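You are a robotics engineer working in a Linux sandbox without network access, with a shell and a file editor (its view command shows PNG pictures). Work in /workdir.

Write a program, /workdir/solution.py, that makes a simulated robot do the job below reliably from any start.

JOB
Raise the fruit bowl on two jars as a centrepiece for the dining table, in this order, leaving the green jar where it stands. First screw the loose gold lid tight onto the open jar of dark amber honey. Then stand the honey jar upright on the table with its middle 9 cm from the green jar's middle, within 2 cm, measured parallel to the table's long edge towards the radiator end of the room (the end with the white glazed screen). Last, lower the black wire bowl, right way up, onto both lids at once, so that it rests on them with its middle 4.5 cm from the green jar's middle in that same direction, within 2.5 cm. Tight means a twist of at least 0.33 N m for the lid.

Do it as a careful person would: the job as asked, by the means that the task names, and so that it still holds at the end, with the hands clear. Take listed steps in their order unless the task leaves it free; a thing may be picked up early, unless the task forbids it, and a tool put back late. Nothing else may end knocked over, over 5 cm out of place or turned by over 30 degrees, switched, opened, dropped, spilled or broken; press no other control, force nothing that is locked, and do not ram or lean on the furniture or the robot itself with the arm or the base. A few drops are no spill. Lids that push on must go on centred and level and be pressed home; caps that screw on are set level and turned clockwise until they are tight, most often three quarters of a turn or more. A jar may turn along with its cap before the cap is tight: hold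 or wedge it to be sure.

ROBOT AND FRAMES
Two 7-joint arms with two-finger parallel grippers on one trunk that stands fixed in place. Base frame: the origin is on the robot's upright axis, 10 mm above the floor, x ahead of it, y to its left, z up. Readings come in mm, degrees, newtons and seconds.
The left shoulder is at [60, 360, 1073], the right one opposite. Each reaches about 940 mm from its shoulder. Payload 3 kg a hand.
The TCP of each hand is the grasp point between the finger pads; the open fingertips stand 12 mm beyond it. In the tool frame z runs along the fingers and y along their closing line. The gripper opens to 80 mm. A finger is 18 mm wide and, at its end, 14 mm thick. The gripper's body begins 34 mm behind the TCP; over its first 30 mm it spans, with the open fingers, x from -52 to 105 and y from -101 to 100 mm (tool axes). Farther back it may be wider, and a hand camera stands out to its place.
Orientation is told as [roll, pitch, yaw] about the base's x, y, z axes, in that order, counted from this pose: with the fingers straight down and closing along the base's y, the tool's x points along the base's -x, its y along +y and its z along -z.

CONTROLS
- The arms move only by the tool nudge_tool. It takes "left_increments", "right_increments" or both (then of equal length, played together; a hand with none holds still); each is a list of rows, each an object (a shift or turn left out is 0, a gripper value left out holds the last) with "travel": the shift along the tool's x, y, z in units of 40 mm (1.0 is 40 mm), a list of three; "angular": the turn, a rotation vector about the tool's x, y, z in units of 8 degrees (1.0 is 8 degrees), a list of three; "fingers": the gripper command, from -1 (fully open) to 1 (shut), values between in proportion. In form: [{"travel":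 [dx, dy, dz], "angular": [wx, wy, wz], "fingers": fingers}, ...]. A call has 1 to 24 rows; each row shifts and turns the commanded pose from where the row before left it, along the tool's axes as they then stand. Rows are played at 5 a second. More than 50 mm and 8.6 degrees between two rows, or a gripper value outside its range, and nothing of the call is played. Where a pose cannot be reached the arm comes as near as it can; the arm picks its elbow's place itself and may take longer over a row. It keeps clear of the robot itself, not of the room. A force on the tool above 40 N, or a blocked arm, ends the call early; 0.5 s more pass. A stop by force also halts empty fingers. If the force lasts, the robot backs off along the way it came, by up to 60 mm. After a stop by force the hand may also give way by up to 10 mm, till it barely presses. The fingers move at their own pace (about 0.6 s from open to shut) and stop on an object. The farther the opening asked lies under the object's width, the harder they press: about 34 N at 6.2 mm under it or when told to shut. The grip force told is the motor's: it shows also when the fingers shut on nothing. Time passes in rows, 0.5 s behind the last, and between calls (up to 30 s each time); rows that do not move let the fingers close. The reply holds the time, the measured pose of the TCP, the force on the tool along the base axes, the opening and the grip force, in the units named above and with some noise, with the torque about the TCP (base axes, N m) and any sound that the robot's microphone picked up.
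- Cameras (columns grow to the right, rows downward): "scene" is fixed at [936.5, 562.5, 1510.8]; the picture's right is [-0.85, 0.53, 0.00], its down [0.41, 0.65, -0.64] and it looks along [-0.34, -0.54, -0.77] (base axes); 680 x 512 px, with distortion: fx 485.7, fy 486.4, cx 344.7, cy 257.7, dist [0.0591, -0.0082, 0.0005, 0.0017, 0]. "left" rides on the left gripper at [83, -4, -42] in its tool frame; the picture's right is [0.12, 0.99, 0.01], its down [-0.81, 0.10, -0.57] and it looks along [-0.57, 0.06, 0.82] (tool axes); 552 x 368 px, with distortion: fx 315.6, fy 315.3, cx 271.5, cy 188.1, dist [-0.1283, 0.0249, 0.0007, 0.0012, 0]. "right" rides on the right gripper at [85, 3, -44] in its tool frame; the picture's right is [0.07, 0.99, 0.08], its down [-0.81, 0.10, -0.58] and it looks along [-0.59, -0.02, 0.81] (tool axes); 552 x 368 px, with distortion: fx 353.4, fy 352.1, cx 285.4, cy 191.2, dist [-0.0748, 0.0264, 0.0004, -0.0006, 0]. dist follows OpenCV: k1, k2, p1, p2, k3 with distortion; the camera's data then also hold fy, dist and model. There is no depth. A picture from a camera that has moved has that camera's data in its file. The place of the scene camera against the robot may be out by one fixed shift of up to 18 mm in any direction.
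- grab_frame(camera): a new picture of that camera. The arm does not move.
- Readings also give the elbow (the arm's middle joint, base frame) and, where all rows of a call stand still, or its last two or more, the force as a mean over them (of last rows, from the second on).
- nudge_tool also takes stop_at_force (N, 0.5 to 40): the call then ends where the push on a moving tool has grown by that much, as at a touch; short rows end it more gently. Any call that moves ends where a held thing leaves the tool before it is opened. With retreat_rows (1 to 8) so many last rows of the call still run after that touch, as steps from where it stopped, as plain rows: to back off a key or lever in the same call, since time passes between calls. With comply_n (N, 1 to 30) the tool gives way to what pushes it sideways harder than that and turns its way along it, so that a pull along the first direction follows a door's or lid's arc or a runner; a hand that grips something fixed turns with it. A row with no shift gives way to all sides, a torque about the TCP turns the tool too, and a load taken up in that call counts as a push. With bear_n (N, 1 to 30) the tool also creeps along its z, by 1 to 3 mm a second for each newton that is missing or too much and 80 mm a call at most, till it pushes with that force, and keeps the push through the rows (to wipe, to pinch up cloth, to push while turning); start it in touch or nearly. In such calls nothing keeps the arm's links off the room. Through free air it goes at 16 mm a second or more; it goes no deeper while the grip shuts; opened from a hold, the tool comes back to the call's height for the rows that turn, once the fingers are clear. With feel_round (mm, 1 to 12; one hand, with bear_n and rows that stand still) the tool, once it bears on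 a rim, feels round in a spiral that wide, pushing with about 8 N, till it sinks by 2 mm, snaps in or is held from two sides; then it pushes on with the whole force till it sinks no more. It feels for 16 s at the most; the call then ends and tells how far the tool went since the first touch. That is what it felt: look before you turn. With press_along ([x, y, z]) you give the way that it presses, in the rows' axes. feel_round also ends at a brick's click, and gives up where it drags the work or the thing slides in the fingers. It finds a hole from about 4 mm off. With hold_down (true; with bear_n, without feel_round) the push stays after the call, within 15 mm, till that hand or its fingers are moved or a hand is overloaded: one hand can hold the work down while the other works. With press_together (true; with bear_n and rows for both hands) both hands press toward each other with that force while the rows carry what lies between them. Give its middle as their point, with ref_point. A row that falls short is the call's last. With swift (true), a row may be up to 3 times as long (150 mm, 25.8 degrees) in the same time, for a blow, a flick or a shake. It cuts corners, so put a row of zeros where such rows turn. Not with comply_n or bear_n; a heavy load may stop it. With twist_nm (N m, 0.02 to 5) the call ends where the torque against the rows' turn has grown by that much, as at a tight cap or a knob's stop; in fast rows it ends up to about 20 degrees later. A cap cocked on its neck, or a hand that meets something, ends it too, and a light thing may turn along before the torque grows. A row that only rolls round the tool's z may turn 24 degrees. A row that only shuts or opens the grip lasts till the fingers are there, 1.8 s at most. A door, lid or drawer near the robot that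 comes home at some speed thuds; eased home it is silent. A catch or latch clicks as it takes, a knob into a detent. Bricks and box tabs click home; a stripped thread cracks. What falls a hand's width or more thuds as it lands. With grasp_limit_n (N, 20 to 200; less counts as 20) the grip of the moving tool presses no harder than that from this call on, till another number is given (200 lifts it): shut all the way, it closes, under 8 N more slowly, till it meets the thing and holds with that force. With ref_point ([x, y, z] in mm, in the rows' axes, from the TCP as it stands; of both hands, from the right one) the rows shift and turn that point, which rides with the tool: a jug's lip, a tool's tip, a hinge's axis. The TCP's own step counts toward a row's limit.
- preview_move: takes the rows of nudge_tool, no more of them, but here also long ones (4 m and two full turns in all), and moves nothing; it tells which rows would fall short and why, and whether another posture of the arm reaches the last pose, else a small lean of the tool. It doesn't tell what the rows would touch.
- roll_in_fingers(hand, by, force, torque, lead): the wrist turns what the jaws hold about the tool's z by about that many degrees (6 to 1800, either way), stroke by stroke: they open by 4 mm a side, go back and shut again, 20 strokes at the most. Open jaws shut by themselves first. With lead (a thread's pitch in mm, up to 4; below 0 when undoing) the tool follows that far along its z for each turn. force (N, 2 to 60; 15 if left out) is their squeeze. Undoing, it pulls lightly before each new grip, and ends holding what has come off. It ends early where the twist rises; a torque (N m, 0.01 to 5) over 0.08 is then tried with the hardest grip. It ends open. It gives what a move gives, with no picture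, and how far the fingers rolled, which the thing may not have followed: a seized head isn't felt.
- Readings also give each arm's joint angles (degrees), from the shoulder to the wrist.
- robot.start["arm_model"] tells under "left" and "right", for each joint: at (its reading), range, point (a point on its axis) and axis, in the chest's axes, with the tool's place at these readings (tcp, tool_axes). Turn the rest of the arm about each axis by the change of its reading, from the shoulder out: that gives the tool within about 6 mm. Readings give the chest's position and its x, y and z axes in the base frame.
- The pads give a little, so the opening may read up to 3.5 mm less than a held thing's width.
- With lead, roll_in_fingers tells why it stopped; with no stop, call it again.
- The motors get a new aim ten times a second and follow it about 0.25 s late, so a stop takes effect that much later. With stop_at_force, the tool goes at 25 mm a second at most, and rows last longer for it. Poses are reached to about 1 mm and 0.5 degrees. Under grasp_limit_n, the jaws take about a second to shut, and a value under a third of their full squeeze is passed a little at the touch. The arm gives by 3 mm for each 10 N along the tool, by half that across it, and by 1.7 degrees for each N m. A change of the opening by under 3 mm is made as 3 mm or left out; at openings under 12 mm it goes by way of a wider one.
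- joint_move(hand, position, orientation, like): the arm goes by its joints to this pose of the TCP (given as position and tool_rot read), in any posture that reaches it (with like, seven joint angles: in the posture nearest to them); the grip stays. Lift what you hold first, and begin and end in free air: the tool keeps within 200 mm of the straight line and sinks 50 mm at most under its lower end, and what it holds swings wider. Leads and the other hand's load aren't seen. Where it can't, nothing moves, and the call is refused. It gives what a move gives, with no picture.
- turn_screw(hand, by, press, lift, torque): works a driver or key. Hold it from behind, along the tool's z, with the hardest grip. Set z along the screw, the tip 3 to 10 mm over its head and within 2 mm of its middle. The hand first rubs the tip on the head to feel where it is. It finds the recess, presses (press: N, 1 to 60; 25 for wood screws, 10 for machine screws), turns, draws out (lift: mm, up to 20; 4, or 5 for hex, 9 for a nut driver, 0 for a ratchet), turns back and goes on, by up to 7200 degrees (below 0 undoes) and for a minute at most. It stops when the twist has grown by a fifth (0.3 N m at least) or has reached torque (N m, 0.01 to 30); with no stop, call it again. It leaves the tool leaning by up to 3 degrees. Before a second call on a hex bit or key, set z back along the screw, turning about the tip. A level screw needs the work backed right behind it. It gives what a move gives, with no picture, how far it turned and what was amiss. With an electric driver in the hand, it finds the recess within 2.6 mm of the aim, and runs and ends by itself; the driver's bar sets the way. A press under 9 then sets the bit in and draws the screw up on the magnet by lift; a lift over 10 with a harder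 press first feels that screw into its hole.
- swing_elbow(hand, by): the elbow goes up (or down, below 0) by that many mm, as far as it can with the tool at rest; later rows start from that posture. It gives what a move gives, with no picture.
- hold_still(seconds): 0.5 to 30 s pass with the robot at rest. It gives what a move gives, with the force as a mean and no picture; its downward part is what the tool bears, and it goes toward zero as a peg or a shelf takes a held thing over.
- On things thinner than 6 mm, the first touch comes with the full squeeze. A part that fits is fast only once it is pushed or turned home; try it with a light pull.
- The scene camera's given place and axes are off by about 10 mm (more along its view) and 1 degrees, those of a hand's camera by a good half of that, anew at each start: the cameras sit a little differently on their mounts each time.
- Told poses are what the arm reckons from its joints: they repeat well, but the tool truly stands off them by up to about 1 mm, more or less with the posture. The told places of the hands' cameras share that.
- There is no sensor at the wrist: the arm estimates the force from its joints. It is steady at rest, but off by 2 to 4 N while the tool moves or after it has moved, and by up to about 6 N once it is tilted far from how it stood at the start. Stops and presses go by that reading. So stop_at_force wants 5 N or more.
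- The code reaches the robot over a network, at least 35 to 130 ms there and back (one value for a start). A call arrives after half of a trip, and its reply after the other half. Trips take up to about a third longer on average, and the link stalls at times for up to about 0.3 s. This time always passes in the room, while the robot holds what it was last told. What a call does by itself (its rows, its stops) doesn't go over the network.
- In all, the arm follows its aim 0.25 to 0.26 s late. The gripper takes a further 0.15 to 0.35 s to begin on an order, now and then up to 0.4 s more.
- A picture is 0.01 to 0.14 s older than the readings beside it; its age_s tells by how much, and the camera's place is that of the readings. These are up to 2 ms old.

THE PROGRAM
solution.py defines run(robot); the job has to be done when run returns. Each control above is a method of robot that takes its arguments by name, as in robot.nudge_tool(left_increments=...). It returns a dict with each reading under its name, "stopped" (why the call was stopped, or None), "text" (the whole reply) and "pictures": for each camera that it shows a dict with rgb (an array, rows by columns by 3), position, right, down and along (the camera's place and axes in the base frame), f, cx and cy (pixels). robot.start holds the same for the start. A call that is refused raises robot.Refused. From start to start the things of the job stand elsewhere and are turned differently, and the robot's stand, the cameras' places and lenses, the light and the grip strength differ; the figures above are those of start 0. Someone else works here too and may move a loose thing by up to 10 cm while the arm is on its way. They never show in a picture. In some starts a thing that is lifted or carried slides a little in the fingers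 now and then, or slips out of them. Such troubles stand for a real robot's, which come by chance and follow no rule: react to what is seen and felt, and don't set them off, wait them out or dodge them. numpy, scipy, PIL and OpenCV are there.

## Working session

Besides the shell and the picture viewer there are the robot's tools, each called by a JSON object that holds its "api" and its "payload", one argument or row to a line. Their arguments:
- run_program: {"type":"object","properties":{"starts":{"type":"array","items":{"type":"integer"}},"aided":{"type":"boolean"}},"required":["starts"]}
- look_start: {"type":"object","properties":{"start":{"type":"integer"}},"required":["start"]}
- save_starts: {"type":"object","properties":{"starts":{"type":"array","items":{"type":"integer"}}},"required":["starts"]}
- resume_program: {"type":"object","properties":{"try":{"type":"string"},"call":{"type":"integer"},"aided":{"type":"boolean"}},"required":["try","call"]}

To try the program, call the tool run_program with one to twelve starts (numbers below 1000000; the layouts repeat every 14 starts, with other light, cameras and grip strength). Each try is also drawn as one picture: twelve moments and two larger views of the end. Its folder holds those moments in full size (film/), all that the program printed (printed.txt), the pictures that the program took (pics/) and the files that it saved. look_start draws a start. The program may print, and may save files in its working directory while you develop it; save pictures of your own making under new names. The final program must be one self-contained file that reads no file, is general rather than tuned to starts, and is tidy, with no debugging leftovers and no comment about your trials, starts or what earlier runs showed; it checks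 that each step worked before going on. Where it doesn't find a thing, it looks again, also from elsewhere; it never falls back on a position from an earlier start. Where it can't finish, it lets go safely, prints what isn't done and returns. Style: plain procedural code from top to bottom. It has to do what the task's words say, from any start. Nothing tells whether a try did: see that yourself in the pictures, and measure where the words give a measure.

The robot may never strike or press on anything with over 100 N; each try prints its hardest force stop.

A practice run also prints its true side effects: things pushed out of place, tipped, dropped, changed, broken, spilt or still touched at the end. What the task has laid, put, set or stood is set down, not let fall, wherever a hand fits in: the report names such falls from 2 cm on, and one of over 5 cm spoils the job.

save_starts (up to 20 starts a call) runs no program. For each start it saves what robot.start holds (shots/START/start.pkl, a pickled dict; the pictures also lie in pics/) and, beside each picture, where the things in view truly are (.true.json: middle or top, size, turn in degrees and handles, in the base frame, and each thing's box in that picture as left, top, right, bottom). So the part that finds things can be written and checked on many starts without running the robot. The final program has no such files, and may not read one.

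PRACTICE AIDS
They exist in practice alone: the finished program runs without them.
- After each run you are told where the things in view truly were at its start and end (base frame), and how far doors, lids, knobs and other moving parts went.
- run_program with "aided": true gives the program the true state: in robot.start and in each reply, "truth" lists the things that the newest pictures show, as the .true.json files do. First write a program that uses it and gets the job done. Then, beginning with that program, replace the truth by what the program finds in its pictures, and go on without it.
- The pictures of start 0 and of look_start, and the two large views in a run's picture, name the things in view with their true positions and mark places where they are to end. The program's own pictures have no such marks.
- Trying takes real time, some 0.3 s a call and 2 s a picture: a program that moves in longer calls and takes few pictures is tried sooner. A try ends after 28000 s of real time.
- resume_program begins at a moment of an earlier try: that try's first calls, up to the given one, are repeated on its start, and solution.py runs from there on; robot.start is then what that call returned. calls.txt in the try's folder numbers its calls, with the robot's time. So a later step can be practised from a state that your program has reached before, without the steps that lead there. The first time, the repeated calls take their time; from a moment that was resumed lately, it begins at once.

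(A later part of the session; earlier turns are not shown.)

```bash
cd /workdir && cat dev/p3_vision.py
```

```text
# ---------------------------------------------------------------- cameras

def mounted(shot, fix):
    """A shot with its camera's place and axes put right by fix: a shift and a turn in the camera's axes."""
    axes = np.column_stack([shot["right"], shot["down"], shot["along"]])
    return dict(shot, at=shot["position"] + axes @ fix[:3], axes=axes @ turn_by(fix[3:6]))


def project(view, points):
    """The pixels of points, and which of them lie in the picture and are not behind a finger."""
    local = (points - view["at"]) @ view["axes"]
    depth = np.maximum(local[..., 2], 1e-3)
    x, y = np.clip(local[..., 0] / depth, -1.4, 1.4), np.clip(local[..., 1] / depth, -1.1, 1.1)
    k1, k2, p1, p2, k3 = view.get("dist", np.zeros(5))
    r2 = x * x + y * y
    gain = 1 + r2 * (k1 + r2 * (k2 + r2 * k3))
    u = view["cx"] + view["f"] * (x * gain + 2 * p1 * x * y + p2 * (r2 + 2 * x * x))
    v = view["cy"] + view.get("fy", view["f"]) * (y * gain + p1 * (r2 + 2 * y * y) + 2 * p2 * x * y)
    rows, columns = view["free"].shape
    seen = view["free"][np.clip(v, 0, rows - 1).astype(int), np.clip(u, 0, columns - 1).astype(int)] > 0
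    return np.stack([u, v], -1), seen & (local[..., 2] > 5)


def sample(image, pixels):
    return cv2.remap(image, pixels.astype(np.float32), None, cv2.INTER_LINEAR, borderMode=cv2.BORDER_REPLICATE)


def blank_out(view, points):
    """Mark the outline of these points as not to be used."""
    outline = cv2.convexHull(project(view, points.reshape(-1, 3))[0].astype(np.int32))
    cv2.fillConvexPoly(view["free"], outline, 0)


def make_view(shot, fix, position, axes, opening):
    view = mounted(shot, fix)
    view["free"] = np.pad(np.ones(np.array(shot["rgb"].shape[:2]) - 6, np.uint8), 3)
    for side in (-1, 1):
        finger = box_points((-11, 11), (opening / 2 - 2, opening / 2 + 22), (-15, FINGERTIP + 2)) * [1, side, 1]
        blank_out(view, position + finger @ axes.T)
    return view


def note_mount(job, hand, view):
    """Keep the place of a hand's camera and the way it looks, in the tool's axes."""
    position, axes = pose(job, hand)
    job["mount"][hand] = (view["at"] - position) @ axes, view["axes"][:, 2] @ axes


def look(job, hand):
    """A picture from a hand that has come to rest."""
    settle(job)
    shot = job["robot"].grab_frame(camera=hand)["pictures"][hand]
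    view = make_view(shot, job["fix"][hand], *pose(job, hand), opening(job, hand))
    note_mount(job, hand, view)
    return view


def look_at(job, hand, point, distance, yaw, pitch):
    """Aim a hand's camera at a point from that distance, or as nearly so as the arm reaches."""
    lens, along = job["mount"][hand]
    stance = (yaw, pitch, 0)
    travel(job, hand, point - tool_axes(stance) @ (lens + distance * along), stance)
    return look(job, hand)


def match_patch(patch, area):
    """How far from the middle of area the patch lies, and how sure that is by direction; or None."""
    score = cv2.matchTemplate(area, patch, cv2.TM_CCOEFF_NORMED)
    a, b = np.unravel_index(score.argmax(), score.shape)
    if score[a, b] < 0.85 or min(a, b) == 0 or max(a, b) == len(score) - 1:
        return None
    s = score[a - 1:a + 2, b - 1:b + 2].astype(float)
    cross = (s[0, 2] + s[2, 0] - s[2, 2] - s[0, 0]) / 4
    bend = np.array([[2 * s[1, 1] - s[2, 1] - s[0, 1], cross], [cross, 2 * s[1, 1] - s[1, 2] - s[1, 0]]])
    if np.linalg.eigvalsh(bend)[0] < 0.004:
        return None
    peak = [a, b] + np.linalg.solve(bend, [(s[2, 1] - s[0, 1]) / 2, (s[1, 2] - s[1, 0]) / 2])
    return peak - len(score) // 2, np.linalg.cholesky(bend / np.trace(bend)).T


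def match_table(views, middle, height, reach):
    """Marks on the table that two views share: mark number, both views' numbers, both rays, weight."""
    grid = level_grid([middle[0], middle[1], height], 250, 300, 1.0)
    half, span = 14, 14 + reach
    maps = []
    for view in views:
        pixels, seen = project(view, grid)
        grey = np.sqrt(sample(view["rgb"].astype(np.float32).mean(2), pixels))
        seen &= np.linalg.norm(grid - view["at"], axis=-1) < 2.2 * (view["at"][2] - height)
        usable = cv2.erode(seen.astype(np.uint8), np.ones((2 * half + 3, 2 * half + 3), np.uint8))
        detail = cv2.GaussianBlur(grey, (0, 0), 1.2) - cv2.GaussianBlur(grey, (0, 0), 5)
        maps.append((detail, np.pad(usable[span:-span, span:-span], span)))
    pairs, mark = [], 0
    for i, (first, usable) in enumerate(maps):
        corners = cv2.goodFeaturesToTrack(first, 120, 0.004, 12, mask=usable, blockSize=11)
        for c, r in [] if corners is None else corners[:, 0].astype(int):
            mark += 1
            for j, (second, shown) in enumerate(maps):
                if j == i or not shown[r, c]:
                    continue
                match = match_patch(first[r - half:r + half + 1, c - half:c + half + 1],
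                                    second[r - span:r + span + 1, c - span:c + span + 1])
                if match:
                    ray = (grid[r, c] - views[i]["at"]) @ views[i]["axes"]
                    other_ray = (grid[r, c] + [*match[0], 0] - views[j]["at"]) @ views[j]["axes"]
                    pairs.append((mark, (i, j), (ray, other_ray), match[1]))
    if len(pairs) < 60:
        raise RuntimeError("the cameras see too little of the table")
    return [np.array(column) for column in zip(*pairs)]


def table_misfit(guess, shots, matches, trust, flatness):
    """How badly the rays to each mark miss each other, if each mark may stand a little off the level."""
    mark, numbers, rays, weight = matches
    views = [mounted(shot, guess) for shot in shots]
    at = np.array([view["at"] for view in views])[numbers]
    way = np.einsum("nkij,nkj->nki", np.array([view["axes"] for view in views])[numbers], rays)
    way = way[..., :2] / way[..., 2:]
    hit = at[..., :2] + way * (guess[6] - at[..., 2:])
    gap = np.einsum("nij,nj->ni", weight, hit[:, 0] - hit[:, 1])
    slope = np.einsum("nij,nj->ni", weight, way[:, 0] - way[:, 1])
    stiffness = np.bincount(mark, trust * (slope * slope).sum(1)) + flatness
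    rise = -np.bincount(mark, trust * (gap * slope).sum(1)) / stiffness
    return np.r_[(gap + slope * rise[mark, None]).ravel(), rise * flatness ** 0.5, guess[:3] / 20, guess[3:6] / 2]


def solve_mount(shots, middle, height):
    """The fix of a camera's mount that makes its shots agree, and the level of the marks in them."""
    guess = np.r_[np.zeros(6), height]
    for reach in (24, 8, 5):
        matches = match_table([mounted(shot, guess) for shot in shots], middle, guess[6], reach)
        trust = np.ones(len(matches[0]))
        for scale, flatness in ((reach / 5, 1.0), (reach / 10, 0.2), (reach / 16, 0.03), (reach / 20, 0.03)):
            data = (shots, matches, trust, flatness)
            guess = least_squares(table_misfit, guess, args=data, loss="cauchy", f_scale=scale, max_nfev=25).x
            error = np.linalg.norm(table_misfit(guess, *data)[:2 * len(trust)].reshape(-1, 2), axis=1)
            trust = 1 / (1 + (error / scale / 2) ** 2)
    if np.median(error) > 0.7:
        raise RuntimeError("a hand's pictures do not agree with each other")
    return guess[:6], guess[6]


# ---------------------------------------------------------------- finding things in pictures

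def tints(rgb):
    """Green against red, blue against green, and brightness, as logarithms."""
    red, green, blue = np.moveaxis(np.log(rgb.astype(np.float32) + 8), -1, 0)
    return np.stack([green - red, blue - green, np.maximum(red, green)], -1)


def colour_map(view, colour, wood):
    """From 0 to 1, how well each pixel has the colour, judged against that of the table's wood."""
    greener, bluer, brighter = np.moveaxis(tints(cv2.blur(view["rgb"], (3, 3))) - wood, -1, 0)
    tests = {"gold": ((-bluer - 0.1) / 0.2, (greener + 0.3) / 0.15, (0.45 - greener) / 0.15),
             "amber": ((-greener - 0.35) / 0.3, (-brighter - 0.15) / 0.3),
             "green": ((greener - 0.4) / 0.15, (0.6 - bluer) / 0.2),
             "white": ((bluer - 0.15) / 0.2, (greener - 0.05) / 0.1, (brighter + 0.7) / 0.3),
             "black": ((-brighter - 0.9) / 0.4, (greener + 0.4) / 0.2, (bluer + 0.1) / 0.2)}[colour]
    return np.clip(np.min(tests, axis=0), 0, 1).astype(np.float32)


def edge_map(view, blur):
    """Each pixel's edge direction as cosine and sine of twice its angle, faded where the edge is weak."""
    smooth = cv2.GaussianBlur(np.sqrt(view["rgb"].astype(np.float32) + 4), (0, 0), 0.9)
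    dy, dx = np.gradient(smooth, axis=(0, 1))
    strength = (dx * dx + dy * dy).sum(-1, keepdims=True) + 0.15
    return cv2.GaussianBlur(np.stack([(dx * dx - dy * dy).sum(-1), 2 * (dx * dy).sum(-1)], -1) / strength, (0, 0), blur)


def outline_score(view, edges, name, tops):
    """From -1 to 1, how well edges run along the thing's rims, as far as they are in view."""
    along, seen, wanted = 0.0, 0, 0
    for radius, depth in RIMS[name]:
        points = tops + ring(radius, 72) - depth * UP
        pixels, in_view = project(view, points)
        facing = (((view["at"] - points) * ring(1, 72)).sum(-1) > 0) | (depth < 5) | (name == "bowl")
        way = np.roll(pixels, -1, 1) - np.roll(pixels, 1, 1)
        angle = 2 * np.arctan2(way[..., 1], way[..., 0])
        edge = sample(edges, pixels)
        along -= ((edge[..., 0] * np.cos(angle) + edge[..., 1] * np.sin(angle)) * in_view * facing).sum(1)
        seen += (in_view & facing).sum(1)
        wanted += facing.sum(1)
    # The bowl is told by its spokes, which cross a ring where the others' rims run along it.
    return along / np.maximum(seen, 0.55 * wanted) * (-1 if name == "bowl" else 1)


def thing_scores(view, name, tops, wood, blur):
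    """From 0 to 1, how well the thing's rims and colour show with the middle of its top at each of these points."""
    edges, colours = edge_map(view, blur), colour_map(view, COLOUR[name], wood)
    depth = {"open jar": 30.0, "bowl": HEIGHT["bowl"]}.get(name, 0.0)
    disc = np.vstack([ring(9, 5), ring(17, 8), ring(23, 11)]) - depth * UP
    scores = []
    for part in np.array_split(tops[:, None], len(tops) // 8000 + 1):
        pixels, seen = project(view, part + disc)
        colour = (sample(colours, pixels) * seen).sum(1) / np.maximum(seen.sum(1), len(disc) / 2)
        outline, likely = np.zeros(len(part)), colour > 0.15
        if likely.any():
            outline[likely] = outline_score(view, edges, name, part[likely])
        scores.append(np.maximum(outline, 0) * np.minimum(colour / 0.7, 1))
    return np.concatenate(scores)


def spot(job, hand, view, name, near, span):
    """Where the thing stands within span of a point by this view, and how well it shows there (0 to 1)."""
    best = np.array([near[0], near[1], job["table"] + job["height"][name] - 1])
    pixel = np.linalg.norm(best - view["at"]) / view["f"]
    for reach, step, blur in ((span, 2.0, max(1.0, 1.5 / pixel)), (2.5, 0.25, max(0.8, 0.7 / pixel))):
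        tops = level_grid(best, min(reach, 260), reach, step).reshape(-1, 3)
        inward = (tops[:, :2] - job["edge"]) @ job["inward"]
        score = thing_scores(view, name, tops, job["wood"][hand], blur) * (inward > 0) * (inward < 400)
        best = tops[score.argmax()]
    return best[:2], score.max()


def centre_of_mouth(view, top):
    """The middle of the open jar's mouth seen from above, about which its glass rings are roundest."""
    image = cv2.GaussianBlur(np.sqrt(view["rgb"].astype(np.float32)), (0, 0), 0.7)
    rings = ring(np.arange(20, 30, 0.4), 72)
    for reach, step in ((4.9, 0.7), (0.6, 0.15)):
        tops = level_grid(top, reach, reach, step).reshape(-1, 3)
        steps = np.array([np.diff(sample(image, project(view, point + rings)[0]), axis=0) for point in tops])
        top = tops[(np.tanh(steps / 0.3).mean(2) ** 2).mean((1, 2)).argmax()]
    return top[:2]


def bowl_hoops(bowl, count):
    """Points on the bowl's hoops; bowl is the middle of its foot, its lean about x and y, and its scale."""
    hoops = np.array([ring(radius, count) + height * UP for radius, height, _ in BOWL_HOOPS])
    return bowl[:3] + bowl[5] * hoops @ turn_by([bowl[3], bowl[4], 0]).T


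def wires_near(view, hoops, reach):
    """For each hoop point, the dark wire within reach that runs its way: pixel, normal and whether found."""
    grey = cv2.GaussianBlur(np.log(view["rgb"].max(2).astype(np.float32) + 20), (0, 0), 0.6)
    wires, normals, found = [], [], []
    for hoop, (_, _, thickness) in zip(hoops, BOWL_HOOPS):
        pixels, seen = project(view, hoop)
        way = np.roll(pixels, -1, 0) - np.roll(pixels, 1, 0)
        normal = way[:, ::-1] * [1, -1] / (np.linalg.norm(way, axis=1, keepdims=True) + 1e-9)
        scale = view["f"] / np.maximum((hoop - view["at"]) @ view["axes"][:, 2], 20)
        offsets = np.linspace(-reach, reach, 61)
        across = pixels[:, None] + offsets[:, None] * (scale[:, None] * normal)[:, None]
        beside = (np.maximum(0.8 * thickness * scale, 2.0)[:, None] * normal)[:, None]
        one, middle, other = (cv2.blur(sample(grey, across + side * beside), (1, 7)) for side in (-1, 0, 1))
        darker = np.minimum(one, other) - middle
        best = (darker * (1 - 0.4 * (offsets / reach) ** 2)).argmax(1)
        each = np.arange(len(hoop))
        wires.append(across[each, best])
        normals.append(normal / scale[:, None])
        found.append(seen & (darker[each, best] > 0.1))
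    return np.array(wires), np.array(normals), np.array(found)


def bowl_misfit(bowl, view, wires, normals, found):
    """How far, in mm, the wires that were found lie off the hoops."""
    return ((project(view, bowl_hoops(bowl, 360))[0] - wires) * normals).sum(-1)[found]


def fit_bowl(view, guess, slack):
    """The bowl's pose by its wires, within slack of the guess, and the share of its hoops that lies on wire."""
    bowl = guess
    for reach in (22, 15, 10, 6, 3, 2):
        sighting = wires_near(view, bowl_hoops(bowl, 360), reach)
        bowl = least_squares(lambda trial: np.r_[bowl_misfit(trial, view, *sighting), (trial - guess) / slack],
                             bowl, bounds=(guess - slack, guess + slack), x_scale=slack, loss="cauchy",
                             f_scale=reach / 6, max_nfev=25).x
    in_view = project(view, bowl_hoops(bowl, 360))[1].sum()
    return bowl, (abs(bowl_misfit(bowl, view, *sighting)) < 1.2).sum() / max(in_view, 450)


def measure_bowl(view, guesses, slack):
    """The bowl's pose near one of the guesses, or None; a fit that does not take is begun again from aside."""
    best, share = None, 0.6
    for aside in [np.zeros(3), *ring(22, 6), -22 * UP, 22 * UP, -45 * UP, *ring(45, 10)]:
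        for guess in guesses:
            bowl, found = fit_bowl(view, guess + [*(aside * (slack[:3] > 10)), 0, 0, 0], slack)
            if found > 0.8:
                return bowl
            if found > share:
                best, share = bowl, found
    return best


def find_table_edge(views, height):
    """A point on the table's near long edge and the direction from it into the table."""
    angles = np.radians(np.arange(-25, 25, 0.2))
    offsets, lengths = np.arange(330.0, 720.0, 2.0), np.arange(-500.0, 600.0, 20.0)
    warmth = [cv2.GaussianBlur(-tints(view["rgb"])[..., :2].sum(-1), (0, 0), 1.0) for view in views]
    scores = np.zeros((len(angles), len(offsets) - 4))
    for k, angle in enumerate(angles):
        x, y = np.broadcast_arrays(offsets[:, None] - lengths * np.sin(angle), lengths * np.cos(angle))
        for view, warm in zip(views, warmth):
            pixels, seen = project(view, np.stack([x, y, np.full(x.shape, height)], -1))
            values = sample(warm, pixels)
            scores[k] += (np.clip(values[4:] - values[:-4], -1.5, 1.5) * (seen[4:] & seen[:-4])).sum(1)
    k, n = np.unravel_index(scores.argmax(), scores.shape)
    if scores[k, n] < 15:
        raise RuntimeError("the table's edge is not to be seen")
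    return np.array([offsets[n + 2], 0.0]), heading(np.degrees(angles[k]))[:2]
```

```bash
cd /workdir && sed -n 1,360p dev/p4_steps.py
```

```text
# ---------------------------------------------------------------- looking round

def overview(job, hand, y, x=690.0):
    return look_at(job, hand, np.array([x, y, job["table"]]), 460, 0, 10)


def calibrate(job, hand, y):
    """Find how a hand's camera truly sits from several views of the runner's edge; gives that edge's level."""
    middle = np.array([job["edge"][0] + 250, y, job["table"]])
    views = []
    for yaw, pitch, distance in ((0, 10, 430), (55, 0, 300), (0, -12, 340), (-65, 0, 290), (-110, 25, 270),
                                 (-175, 35, 330)):
        views.append(look_at(job, hand, middle, distance, yaw * SIDE[hand], pitch))
        if "bowl" in job["place"]:
            foot = above(job, job["place"]["bowl"], 0)
            blank_out(views[-1], foot + np.array([ring(110, 24), ring(150, 24) + HEIGHT["bowl"] * UP]))
    job["fix"][hand], level = solve_mount(views, middle, job["table"] + RUNNER_EDGE)
    return level


def survey(job):
    """Find the table, set both hand cameras right and note where everything stands."""
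    shots = []
    park(job, "left")
    for hand, y in (("left", 380), ("right", -60), ("right", -330)):
        shots.append((hand, overview(job, hand, y)))
    job["edge"], job["inward"] = find_table_edge([view for _, view in shots], job["table"])
    for hand, view in shots:
        pixels, seen = project(view, level_grid([job["edge"][0] + 150, view["at"][1], job["table"]], 70, 330, 5))
        job["wood"][hand] = np.median(tints(sample(view["rgb"], pixels))[seen], axis=0)
    note_places(job, shots, ["bowl"])

    job["table"] = calibrate(job, "right", -300) - RUNNER_EDGE
    park(job, "right")
    bowl_y = job["place"].get("bowl", (0, 0))[1]
    calibrate(job, "left", bowl_y - 250 if bowl_y > 350 else bowl_y + 250)
    park(job, "left")

    shots = [(hand, mounted(view, job["fix"][hand])) for hand, view in shots]
    job["edge"], job["inward"] = find_table_edge([view for _, view in shots], job["table"])
    note_places(job, shots, ["lid", "open jar", "green jar", "ramekin", "bowl"])
    for name in ("green jar", "open jar", "lid"):
        if name not in job["place"]:
            search(job, "right", name)


def note_places(job, shots, names):
    for name in names:
        sightings = [spot(job, hand, view, name, [job["edge"][0] + 200, view["at"][1]], 380) for hand, view in shots]
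        place, score = max(sightings, key=lambda sighting: sighting[1])
        if score > LEAST_SCORE[name]:
            job["place"][name] = place


def search(job, hand, name):
    """Look for a thing all along the table, from high up."""
    for x, y in ((700, 200), (700, 0), (700, 450), (800, 300), (800, 80), (600, 300), (600, 0)):
        view = overview(job, hand, y * SIDE[hand], x)
        place, score = spot(job, hand, view, name, [job["edge"][0] + 200, view["at"][1]], 380)
        if score > LEAST_SCORE[name]:
            job["place"][name] = place
            return
    raise RuntimeError(f"the {name} is nowhere to be seen")


def look_around(job, names):
    """Bring the places of the things round the jars up to date."""
    note_places(job, [("right", overview(job, "right", -130))], names)


def view_over(job, place, yaw):
    return look_at(job, "right", above(job, place, 255), 0, yaw, 30)


def look_down_on(job, name):
    """Measure a thing's place with the right hand's camera over it."""
    for yaw in (150, 100, 190, 150):
        place = job["place"][name]
        view = view_over(job, place, yaw)
        found, score = spot(job, "right", view, name, place, 130)
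        if score < LEAST_SCORE[name]:
            search(job, "right", name)
            continue
        job["place"][name] = found
        if np.linalg.norm(found - place) < 15:
            if name == "open jar":
                job["place"][name] = centre_of_mouth(view, above(job, found, job["height"][name] - 3))
            return job["place"][name]
    raise RuntimeError(f"the {name} does not show clearly from above")


def still_there(job, hand, name):
    """Whether a hand's camera, as it stands, sees the thing where it was last measured."""
    place, score = spot(job, hand, look(job, hand), name, job["place"][name], 110)
    if score < LEAST_SCORE[name]:
        return False
    if np.linalg.norm(place - job["place"][name]) > 6:
        job["place"][name] = place
        return False
    return True


# ---------------------------------------------------------------- moving the lid or the jar about

def choose_grip(job, name, places, leans):
    """The right hand's best stance for holding a thing by the lid at each of these places, or None."""
    options = []
    for lean in leans:
        for yaw in range(-80, 215, 5):
            stance = (yaw, lean, 0)
            points = [grip_point(job, name, place, lean) for place in places]
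            if all(within_reach("right", point + rise * UP, stance) for point in points for rise in (0, 60)):
                hand = hand_points(stance, 80)
                room = min(room_for(job, point + hand, name) for point in points)
                if room > 3:
                    options.append((min(room, 25) - 0.4 * abs(lean) - 0.02 * abs(yaw - 150), stance))
    return max(options)[1] if options else None


def grip_point(job, name, place, lean):
    """Where the TCP goes to take the lid, with the fingertips just short of its lower edge."""
    tips = FINGERTIP * np.cos(np.radians(lean)) + 9 * abs(np.sin(np.radians(lean)))
    return above(job, place, job["height"][name] - HEIGHT["lid"] + tips + 1.2)


def take(job, name, stance):
    """Close the right hand on the lid, loose or on the jar; gives the TCP's place."""
    point = grip_point(job, name, job["place"][name], stance[1])
    if opening(job, "right") < 78:
        set_fingers(job, "right", 80)
    travel(job, "right", point + 55 * UP, stance)
    if not still_there(job, "right", name):
        raise RuntimeError(f"the {name} is no longer where it was")
    move(job, "right", point + 20 * UP, stance, 12, within=1.0)
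    move(job, "right", point, stance, 4, within=0.6, stop_at_force=12)
    if abs(set_fingers(job, "right", 0) - LID_IN_JAWS) > 5:
        raise RuntimeError(f"the fingers have missed the {name}")
    return point


def set_down(job, hand, point):
    """Lower what a hand holds until it stands, let go and draw the hand away."""
    play(job, hand, rows_to(job, hand, point - 0.7 * UP, None, 2.5), stop_at_force=9)
    job["put back"].pop(hand, None)
    set_fingers(job, hand, 80)
    move(job, hand, pose(job, hand)[0] + 40 * UP, step=12, within=6)


def low_route(job, name, goal, stance):
    """The shortest way to a place, straight or with one bend, that keeps thing and hand off the others."""
    start = job["place"][name]
    hand = hand_points(stance, LID_IN_JAWS)[::2] + grip_point(job, name, (0, 0), stance[1]) + LOW_CARRY * UP
    load = np.vstack([hand, ring(RADIUS[name], 24) + job["table"] * UP])
    wanted = min([12] + [room_for(job, load + [*end, 0], name) - 1 for end in (start, goal)])
    bends = [(start + goal) / 2] + list(level_grid([*(start + goal) / 2, 0], 240, 240, 20).reshape(-1, 3)[:, :2])
    for bend in sorted(bends, key=lambda via: np.linalg.norm(via - start) + np.linalg.norm(via - goal)):
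        way = np.vstack([np.linspace(bend, start, 15), np.linspace(bend, goal, 15)])
        if ((bend - job["edge"]) @ job["inward"] > 45 and within_reach("right", above(job, bend, 60), stance)
                and all(room_for(job, load + [*place, 0], name) >= wanted for place in way)):
            return [bend, goal]
    raise RuntimeError(f"there is no free way for the {name}")


def shift(job, name, goal):
    """Carry the loose lid or the capped jar to another place, just clear of the table."""
    stance = choose_grip(job, name, [job["place"][name], goal], (0, -10, 10, -20, 20, 30))
    if stance is None:
        raise RuntimeError(f"the hand has no room to take the {name}")
    route = low_route(job, name, goal, stance)
    point = take(job, name, stance)
    job["put back"]["right"] = (None, point[2])
    move(job, "right", point + LOW_CARRY * UP, stance, 5)
    for place in route:
        move(job, "right", np.r_[place, point[2] + LOW_CARRY], stance, 6, within=1.5)
    set_down(job, "right", np.r_[goal, point[2]])
    job["place"][name] = goal


def table_spots(job, near, margin=70):
    """Places on the table's bare front part, at least margin from its edge, the nearest first."""
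    spots = [job["edge"] + inward * job["inward"] + length * radiator_way(job)
             for inward in range(margin, 231, 20) for length in range(-480, 401, 20)]
    return sorted(spots, key=lambda place: np.linalg.norm(place - near))


def radiator_way(job):
    """Along the table's long edge; to one who faces the table and the wall, the radiator end is on the right."""
    return np.array([job["inward"][1], -job["inward"][0]])


# ---------------------------------------------------------------- step 1: the lid

def feel_table(job):
    hands = {stance: hand_points(stance, 0) for stance in ((150, 0, 0), (90, 0, 0), (30, 0, 0))}
    for place in table_spots(job, job["place"]["lid"]):
        point = above(job, place, FINGERTIP)
        for stance, hand in hands.items():
            if within_reach("right", point, stance) and room_for(job, point + hand, None) > 20:
                job["table"] = feel_height(job, "right", place, job["table"], stance)
                return
    raise RuntimeError("there is no free spot to feel the table on")


def feel_top(job, name):
    """Measure a thing's place by the camera and the height of its middle by touch; gives that height."""
    expected = job["table"] + job["height"][name]
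    job["height"][name] = feel_height(job, "right", look_down_on(job, name), expected, (150, 0, 0)) - job["table"]
    return job["height"][name]


def find_lid(job):
    """Measure where the open jar and the lid are; a lid that has slipped from the fingers may lie on the jar."""
    jar = job["place"]["open jar"]
    job["height"]["lid"] = HEIGHT["open jar"] + 10
    place, score = spot(job, "right", view_over(job, jar, 150), "lid", jar, 30)
    if score > LEAST_SCORE["lid"]:
        job["place"]["lid"] = place
        feel_top(job, "lid")
    else:
        job["height"]["lid"] = HEIGHT["lid"]
        look_around(job, ["lid", "open jar", "green jar"])
        look_down_on(job, "open jar")
        look_down_on(job, "lid")


def pick_up_lid(job):
    """Take the lid with upright fingers, after drawing it into the open if it lies hemmed in."""
    stance = choose_grip(job, "lid", [job["place"]["lid"]], (0,))
    if stance is None:
        roomy = [place for place in table_spots(job, job["place"]["lid"])
                 if room_for(job, above(job, place, 0), "lid") > 85 and within_reach("right", above(job, place, -20), (0, 0, 0))]
        if not roomy:
            raise RuntimeError("there is no free spot for the lid")
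        shift(job, "lid", roomy[0])
        stance = choose_grip(job, "lid", [look_down_on(job, "lid")], (0,))
    if stance is None:
        raise RuntimeError("the hand has no room to take the lid")
    point = take(job, "lid", stance)
    job["put back"]["right"] = ((point[:2], stance), point[2])
    return stance


def lower_onto_neck(job, stance):
    """Bring the lid low over the jar, find the rim with it and let it sink onto the thread."""
    place, rim = job["place"]["open jar"], job["table"] + HEIGHT["open jar"] + HEIGHT["lid"] - 1
    short = place + 70 * heading(bearing(job["place"]["lid"] - place))[:2]
    aside = place + 8 * tool_axes(stance)[:2, 1]
    travel(job, "right", np.r_[short, rim + 10], stance, 25)
    move(job, "right", np.r_[aside, rim + 9], stance, 20)
    rim = press(job, "right", rim - 10)
    move(job, "right", np.r_[aside, rim + 6], stance, 5, within=5)
    move(job, "right", np.r_[place, rim + 3], stance, 4, within=0.5)
    if press(job, "right", rim - 14) > rim - NECK_DROP:
        play(job, "right", [{}] * 10, bear_n=8, feel_round=6)
    if opening(job, "right") < LID_IN_JAWS - 5 or pose(job, "right")[0][2] > rim - NECK_DROP:
        raise RuntimeError("the lid does not sink onto the jar's neck")


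def turn_lid(job, angle, force):
    """Turn the lid clockwise and let go, pressing so that the table keeps the jar from turning along."""
    play(job, "right", [{}] * 6 + [{"angular": [0, 0, 1]}] * (angle // 8), bear_n=force)
    ease_off(job, "right")
    set_fingers(job, "right", 80)


def seat_lid(job):
    find_lid(job)
    lower_onto_neck(job, pick_up_lid(job))
    del job["put back"]["right"], job["place"]["lid"], job["place"]["open jar"]
    job["place"]["honey jar"] = pose(job, "right")[0][:2]
    job["height"]["honey jar"] = pose(job, "right")[0][2] - job["table"] + 1
    turn_lid(job, 40, 8)


def run_lid_down(job):
    job.setdefault("loose top", feel_top(job, "honey jar"))
    for _ in range(3):
        take(job, "honey jar", (bearing(job["place"]["honey jar"] - SHOULDER["right"][:2]) + 190, 0, 0))
        turn_lid(job, 256, 14)
        if job["loose top"] - feel_top(job, "honey jar") > 1.2:
            return
    raise RuntimeError("the lid does not go down its thread")


def twist_plan(job, place):
    """Stances for the left hand on the jar's body and the right on its lid, leaning apart; None if cramped."""
    way = bearing(place - SHOULDER["left"][:2]) + 40
    hold = (way - 180, 87, 0)
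    body, cap = above(job, place, HOLD_HEIGHT), above(job, place, job["height"]["honey jar"] - 4)
    if not within_reach("left", body, hold) or (place - job["edge"]) @ job["inward"] < 38:
        return None
    if any(room_for(job, body - back * heading(way) + hand_points(hold, 80), "honey jar") < 15 for back in (6, 60, 120)):
        return None
    for yaw in (way + 172, way + 195, way + 215):
        stances = [(yaw - turned, -35, 0) for turned in (0, TWIST_STROKE / 2, TWIST_STROKE)]
        if all(within_reach("right", cap, each) and room_for(job, cap + hand_points(each, 80), "honey jar") > 12
               for each in stances):
            return hold, stances[0]
    return None


def turning_place(job):
    """Free air in front of the table, where the left hand changes between upright and level."""
    return above(job, (job["edge"][0] - 60, 100), 270)


def hold_jar(job, hold):
    """Close the left hand on the jar's body from the robot's side of the table."""
    fingers = tool_axes(hold)[:, 2] * [1, 1, 0]
    body = above(job, job["place"]["honey jar"], HOLD_HEIGHT)
    park(job, "right")
    travel(job, "left", turning_place(job), (hold[0], 0, 0))
    for back, rise, step in ((115, 150, 40), (75, 25, 20)):
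        move(job, "left", body - back * fingers + rise * UP, hold, step)
        if not still_there(job, "left", "honey jar"):
            raise RuntimeError("the honey jar is no longer where it was")
    move(job, "left", body - 55 * fingers, hold, 15, within=1.0)
    move(job, "left", body - 6 * fingers, hold, 5, within=1.5, stop_at_force=12)
    if abs(set_fingers(job, "left", 0) - 2 * RADIUS["honey jar"]) > 7:
        raise RuntimeError("the left hand has missed the jar")


def release_jar(job):
    """Open the left hand, draw it back and stand it upright again."""
    set_fingers(job, "left", 80)
    park(job, "right")
    position, axes = pose(job, "left")
    if position[2] < job["table"] + 150:
        back = position - 70 * axes[:, 2]
        move(job, "left", back, step=15)
        move(job, "left", above(job, back, 210))
    move(job, "left", turning_place(job), (wound_yaw(job, "left"), 0, 0))
    park(job, "left")


def twist_between_hands(job):
    """The torque about the upright that passes from the right hand to the left, by both wrists."""
    twists = []
    for _ in range(2):
        settle(job)
        twists.append((job["reading"]["right_wrist_torque"][2] - job["reading"]["left_wrist_torque"][2]) / 2)
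    return np.mean(twists)


def twist_stroke(job, stance):
    """Turn the lid clockwise until it resists firmly or the stroke ends; gives the greatest twist."""
    cap = above(job, job["place"]["honey jar"], job["height"]["honey jar"] - 4)
    move(job, "right", cap, stance, 8, within=0.8)
    unloaded, greatest = twist_between_hands(job), 0.0
    if abs(set_fingers(job, "right", 0) - LID_IN_JAWS) > 5:
        raise RuntimeError("the fingers have missed the lid")
    turned = 0
    while turned < TWIST_STROKE and greatest < AIMED_TWIST:
        rows = [{"angular": (-UP @ tool_axes(stance) * 2 / 8).tolist()}] * (1 if turned < 4 or greatest > 0.15 else 3)
        stopped = play(job, "right", rows)
        if stopped:
            raise RuntimeError(stopped)
        turned += 2 * len(rows)
```

```bash
cd /workdir && sed -n 361,660p dev/p4_steps.py
```

```text
        greatest = max(greatest, twist_between_hands(job) - unloaded)
    set_fingers(job, "right", 80)
    return greatest


def tighten_lid(job):
    look_around(job, ["green jar", "bowl"])
    place = look_down_on(job, "honey jar")
    plan = twist_plan(job, place)
    if plan is None:
        place = next((each for each in table_spots(job, place) if twist_plan(job, each)), None)
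        if place is None:
            raise RuntimeError("there is no room for both hands at the jar")
        plan = twist_plan(job, place)
        shift(job, "honey jar", place)
        if np.linalg.norm(look_down_on(job, "honey jar") - place) > 8:
            raise RuntimeError("the honey jar is not where it was put")
    hold, stance = plan
    hold_jar(job, hold)
    over = above(job, job["place"]["honey jar"], 230)
    move(job, "right", over + 70 * UP, stance)
    move(job, "right", over - 45 * UP, stance, 20)
    if not still_there(job, "right", "honey jar"):
        raise RuntimeError("the honey jar has shifted in the left hand")
    move(job, "right", over - 105 * UP, stance, 20, within=1.0)
    # A weak grip slips on the lid before the aimed twist, so two firm strokes running also count.
    twist = 0.0
    for _ in range(8):
        before, twist = twist, twist_stroke(job, stance)
        if twist >= AIMED_TWIST or min(before, twist) >= LEAST_TWIST:
            break
    move(job, "right", over, step=15)
    release_jar(job)
    if twist < LEAST_TWIST:
        raise RuntimeError("the lid does not come tight")
    print(f"The lid is tight: it took a twist of about {twist:.1f} N m.")


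# ---------------------------------------------------------------- step 2: the honey jar

def stand_honey_jar(job):
    look_around(job, ["green jar", "honey jar", "bowl"])
    for _ in range(4):
        goal = look_down_on(job, "green jar") + JAR_SPACING * radiator_way(job)
        miss = np.linalg.norm(look_down_on(job, "honey jar") - goal)
        if miss < 7:
            print(f"The honey jar stands {miss:.0f} mm from its place.")
            return
        shift(job, "honey jar", goal)
    raise RuntimeError("the honey jar does not stay in its place")


# ---------------------------------------------------------------- step 3: the bowl

def find_bowl(job):
    """The bowl's pose by its wires; once handled, it may also lie on or against the jars."""
    if "bowl" not in job["place"]:
        search(job, "left", "bowl")
    known = [job["bowl"]] if "bowl" in job else []
    looks = [("left", yaw, 25) for yaw in (-120, -170, -80, -120)]
    if known and not on_table(job, known[0]):
        looks.insert(0, ("right", 60, -8))
    for number, (hand, yaw, pitch) in enumerate(looks):
        if number > 1:
            search(job, "left", "bowl")
        view = look_at(job, hand, above(job, job["place"]["bowl"], job["height"]["bowl"] - 20), 390, yaw, pitch)
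        park(job, hand)
        guesses = list(known)
        for level in (100, 50, 0) if known else (0,):
            job["height"]["bowl"] = HEIGHT["bowl"] + level
            place, score = spot(job, hand, view, "bowl", job["place"]["bowl"], 170)
            if score > LEAST_SCORE["bowl"] / 2:
                guesses.append(np.r_[above(job, place, level), 0, 0, known[0][5] if known else 1.0])
        bowl = measure_bowl(view, guesses, BOWL_FREE if known else BOWL_STANDING)
        if bowl is not None:
            note_bowl(job, bowl)
            return bowl
    raise RuntimeError("the bowl does not show clearly")


def note_bowl(job, bowl):
    job["bowl"] = bowl
    job["place"]["bowl"] = bowl[:2]
    job["height"]["bowl"] = bowl_hoops(bowl, 24)[..., 2].max() - job["table"]


def on_table(job, bowl):
    return bowl[2] < job["table"] + 8 and np.hypot(*bowl[3:5]) < 6


def bowl_seat(job):
    """Where the middle of the bowl's foot belongs."""
    return above(job, job["place"]["green jar"] + BOWL_OFFSET * radiator_way(job), job["height"]["honey jar"])


def stance_of(axes, near_yaw):
    stance = Rotation.from_matrix(axes @ FINGERS_DOWN).as_euler("ZYX", degrees=True)
    return stance + [360 * round((near_yaw - stance[0]) / 360), 0, 0]


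def wall_grip(hand, bowl, side):
    """A hand's place and stance on the bowl's wall under the rim, on the side with that bearing."""
    lean = turn_by([*bowl[3:5], 0])
    point = bowl[:3] + lean @ (bowl[5] * (BOWL_WALL * heading(side) + HEIGHT["bowl"] * UP) - WALL_GRIP_DEPTH * UP)
    yaw = side - 270 if hand == "left" else side + 90
    return point, stance_of(lean @ tool_axes((yaw, 0, BOWL_WALL_LEAN)), yaw)


def free_sides(job, hand, bowls, sides):
    """Those of the sides on which a hand has reach and room with the bowl in each of these poses."""
    free = []
    for side in sides:
        grips = [wall_grip(hand, bowl, side) for bowl in bowls]
        if (all(stretch(hand, point, tool_axes(stance)) < REACH - 18 for point, stance in grips)
                and all(room_for(job, point + hand_points(stance, 50), "bowl") > 20 for point, stance in grips)):
            free.append(side)
    return free


def two_sides(job, bowl):
    """The sides on which left and right hand can take the bowl to its seat, as nearly opposite as may be; or None."""
    bowls = [bowl, np.r_[bowl_seat(job), 0, 0, bowl[5]]]
    lefts = free_sides(job, "left", bowls, range(90, 146, 5))
    rights = free_sides(job, "right", bowls, range(-145, -89, 5))
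    pairs = [(left, right) for left in lefts for right in rights if left - right in range(180, 241, BOWL_WALL_PERIOD)]
    return min(pairs, key=lambda pair: pair[0] - pair[1], default=None)


def take_wall(job, hand, bowl, side, leeway):
    """Grip the bowl's wall, if the bowl stands within leeway of that pose; gives the pose it was seen in."""
    point, stance = wall_grip(hand, bowl, side)
    back = -75 * tool_axes(stance)[:, 2]
    travel(job, hand, point + back, stance)
    set_fingers(job, hand, 50)
    seen = measure_bowl(look(job, hand), [bowl], BOWL_SHIFTED)
    if seen is None or np.linalg.norm(seen[:2] - bowl[:2]) > leeway:
        raise RuntimeError("the bowl is no longer where it was")
    seen[2:] = bowl[2:]
    point, stance = wall_grip(hand, seen, side)
    move(job, hand, point + 0.6 * back, stance, 15, within=1.5)
    move(job, hand, point, stance, 5, within=1.0, stop_at_force=12)
    if not 1.5 < set_fingers(job, hand, 0) < 12:
        raise RuntimeError("the fingers have missed the bowl's wall")
    return seen


def shift_bowl(job, bowl):
    """With the left hand, stand the bowl on the nearest part of the table where both hands can take it."""
    low = on_table(job, bowl)
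    height = LOW_CARRY if low else job["height"]["honey jar"] + BOWL_CARRY
    for place in table_spots(job, bowl[:2], 130):
        there = np.r_[above(job, place, 0), 0, 0, bowl[5]]
        way = np.linspace(there[:3], bowl[:3], 12)[:9 if low else 1]
        if room_for(job, way, "bowl") > RADIUS["bowl"] + 25 and all(
                two_sides(job, there + [*aside, 0, 0, 0]) for aside in ring(25, 4)):
            sides = free_sides(job, "left", [bowl, there], (150, 130, 170, 110, 190, 90))
            if sides:
                break
    else:
        raise RuntimeError("there is no place where both hands can take the bowl")
    take_wall(job, "left", bowl, sides[0], 8)
    point, stance = wall_grip("left", there, sides[0])
    job["put back"]["left"] = ((point[:2], stance), point[2])
    move(job, "left", point + [*(bowl[:2] - place), height], stance, 8)
    move(job, "left", point + height * UP, stance, 16)
    set_down(job, "left", point)
    note_bowl(job, there)


def carry_bowl(job, shift, step, **options):
    """Bring the hands on the bowl, side by side, to where they took it plus shift; gives why they stopped, or None."""
    for _ in range(12):
        ways = {hand: grip + shift - pose(job, hand)[0] for hand, grip in job["bowl grips"].items()}
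        shared = np.mean(list(ways.values()), axis=0)
        length = np.linalg.norm(shared)
        later = shared * max(0, 1 - 10 * step / max(length, 1))
        count = int(min(length / step, 10)) + 1
        rows = {hand: [{"travel": ((way - later) @ pose(job, hand)[1] / count / 40).tolist()}] * count
                for hand, way in ways.items()}
        if play_together(job, rows, **options) or not later.any():
            return job["reading"]["stopped"]
    return "the hands do not get there with the bowl"


def release_bowl(job, hands):
    """Open these hands at one time, as one grip alone would swing the bowl, and draw them off its wall."""
    play_together(job, {hand: [{"fingers": 0.0}] * 5 for hand in hands})
    for hand in hands:
        del job["bowl grips"][hand]
    play_together(job, {hand: [{"travel": [0, 0, -0.3]}] * 6 for hand in hands})


def raise_bowl(job, bowl):
    """With both hands, take the bowl from the table and lower it onto the lids."""
    look_at(job, "right", bowl_seat(job), 350, 40, 0)
    if not (still_there(job, "right", "green jar") and still_there(job, "right", "honey jar")):
        stand_honey_jar(job)
    park(job, "right")
    seat, sides = bowl_seat(job), two_sides(job, bowl)
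    if sides is None:
        raise RuntimeError("the hands have no room to take the bowl")
    for hand, side, leeway in zip(SIDE, sides, (8, 30)):
        bowl = take_wall(job, hand, bowl, side, leeway)
    note_bowl(job, bowl)
    job["bowl grips"] = {hand: pose(job, hand)[0] for hand in SIDE}
    across = seat - bowl[:3]
    for shift, step in (((across[2] + BOWL_CARRY) * UP, 14), (across + BOWL_CARRY * UP, 18)):
        stopped = carry_bowl(job, shift, step)
        if stopped or min(opening(job, hand) for hand in SIDE) < 1.5:
            raise RuntimeError(stopped or "the bowl has left the fingers")
    if max(np.linalg.norm(grip + shift - pose(job, hand)[0]) for hand, grip in job["bowl grips"].items()) > 10:
        raise RuntimeError("the hands do not get the bowl over the lids")
    carry_bowl(job, across - 2 * UP, 3, stop_at_force=8)
    release_bowl(job, SIDE)
    note_bowl(job, np.r_[seat, 0, 0, bowl[5]])
    park(job, "left")


def put_bowl_back(job):
    """Stand the bowl where it was taken from, with the hands that still hold it."""
    for hand in SIDE:
        if hand in job["bowl grips"] and opening(job, hand) < 1.5:
            release_bowl(job, [hand])
            park(job, hand)
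    if job["bowl grips"]:
        gone = np.mean([pose(job, hand)[0] - grip for hand, grip in job["bowl grips"].items()], axis=0)
        if np.linalg.norm(gone[:2]) > 10:
            clear = job["height"]["honey jar"] + 2 * BOWL_CARRY
            carry_bowl(job, np.r_[gone[:2], clear], 14)
            carry_bowl(job, clear * UP, 18)
        carry_bowl(job, np.zeros(3), 5, stop_at_force=12)
        release_bowl(job, list(job["bowl grips"]))


def rest_bowl(job):
    park(job, "right")
    for _ in range(6):
        bowl, seat = find_bowl(job), bowl_seat(job)
        miss = np.linalg.norm(bowl[:2] - seat[:2])
        if miss < 16 and abs(bowl[2] - seat[2]) < 10 and np.hypot(*bowl[3:5]) < 3.5:
            print(f"The bowl rests on both lids, {miss:.0f} mm from its place.")
            return
        if on_table(job, bowl) and two_sides(job, bowl):
            raise_bowl(job, bowl)
        else:
            shift_bowl(job, bowl)
    raise RuntimeError("the bowl does not stay on the lids")


# ---------------------------------------------------------------- the whole job

def let_go(job):
    """Set down whatever is carried, open both hands and bring them clear of the table."""
    settle(job)
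    put_bowl_back(job)
    for hand in ("right", "left"):
        origin, height = job["put back"].pop(hand, (None, None))
        if height is not None and opening(job, hand) > 1.5:
            if origin is not None:
                travel(job, hand, np.r_[origin[0], max(pose(job, hand)[0][2], height + 20)], origin[1], 20)
            set_down(job, hand, np.r_[pose(job, hand)[0][:2], height])
        position, axes = pose(job, hand)
        if axes[2, 2] > -0.3:
            release_jar(job)
            continue
        set_fingers(job, hand, 80)
        move(job, hand, np.r_[position[:2], max(position[2], job["table"] + 230)], step=15, within=10)
    park(job, "left")


def attempt(job, step):
    """Do a step, beginning it afresh when something goes wrong; gives whether it got done."""
    for _ in range(6):
        try:
            step(job)
            return True
        except (RuntimeError, job["robot"].Refused) as trouble:
            print(f"{step.__name__}: {trouble}")
        try:
            let_go(job)
        except (RuntimeError, job["robot"].Refused) as trouble:
            print(f"letting go: {trouble}")
    return False


def run(robot):
    job = {"robot": robot, "reading": robot.start, "table": USUAL_TABLE_HEIGHT, "height": dict(HEIGHT),
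           "place": {}, "put back": {}, "bowl grips": {}, "wood": {}, "mount": {},
           "fix": {hand: np.zeros(6) for hand in SIDE}}
    for hand in SIDE:
        note_mount(job, hand, mounted(robot.start["pictures"][hand], job["fix"][hand]))
    parts = (("screwing the lid tight", (survey, feel_table, seat_lid, run_lid_down, tighten_lid)),
             ("standing the honey jar by the green jar", (stand_honey_jar,)),
             ("resting the bowl on both lids", (rest_bowl,)))
    for number, (_, steps) in enumerate(parts):
        for step in steps:
            if not attempt(job, step):
                print("Not done: " + "; ".join(name for name, _ in parts[number:]) + ".")
                return
    print("The centrepiece stands.")
```

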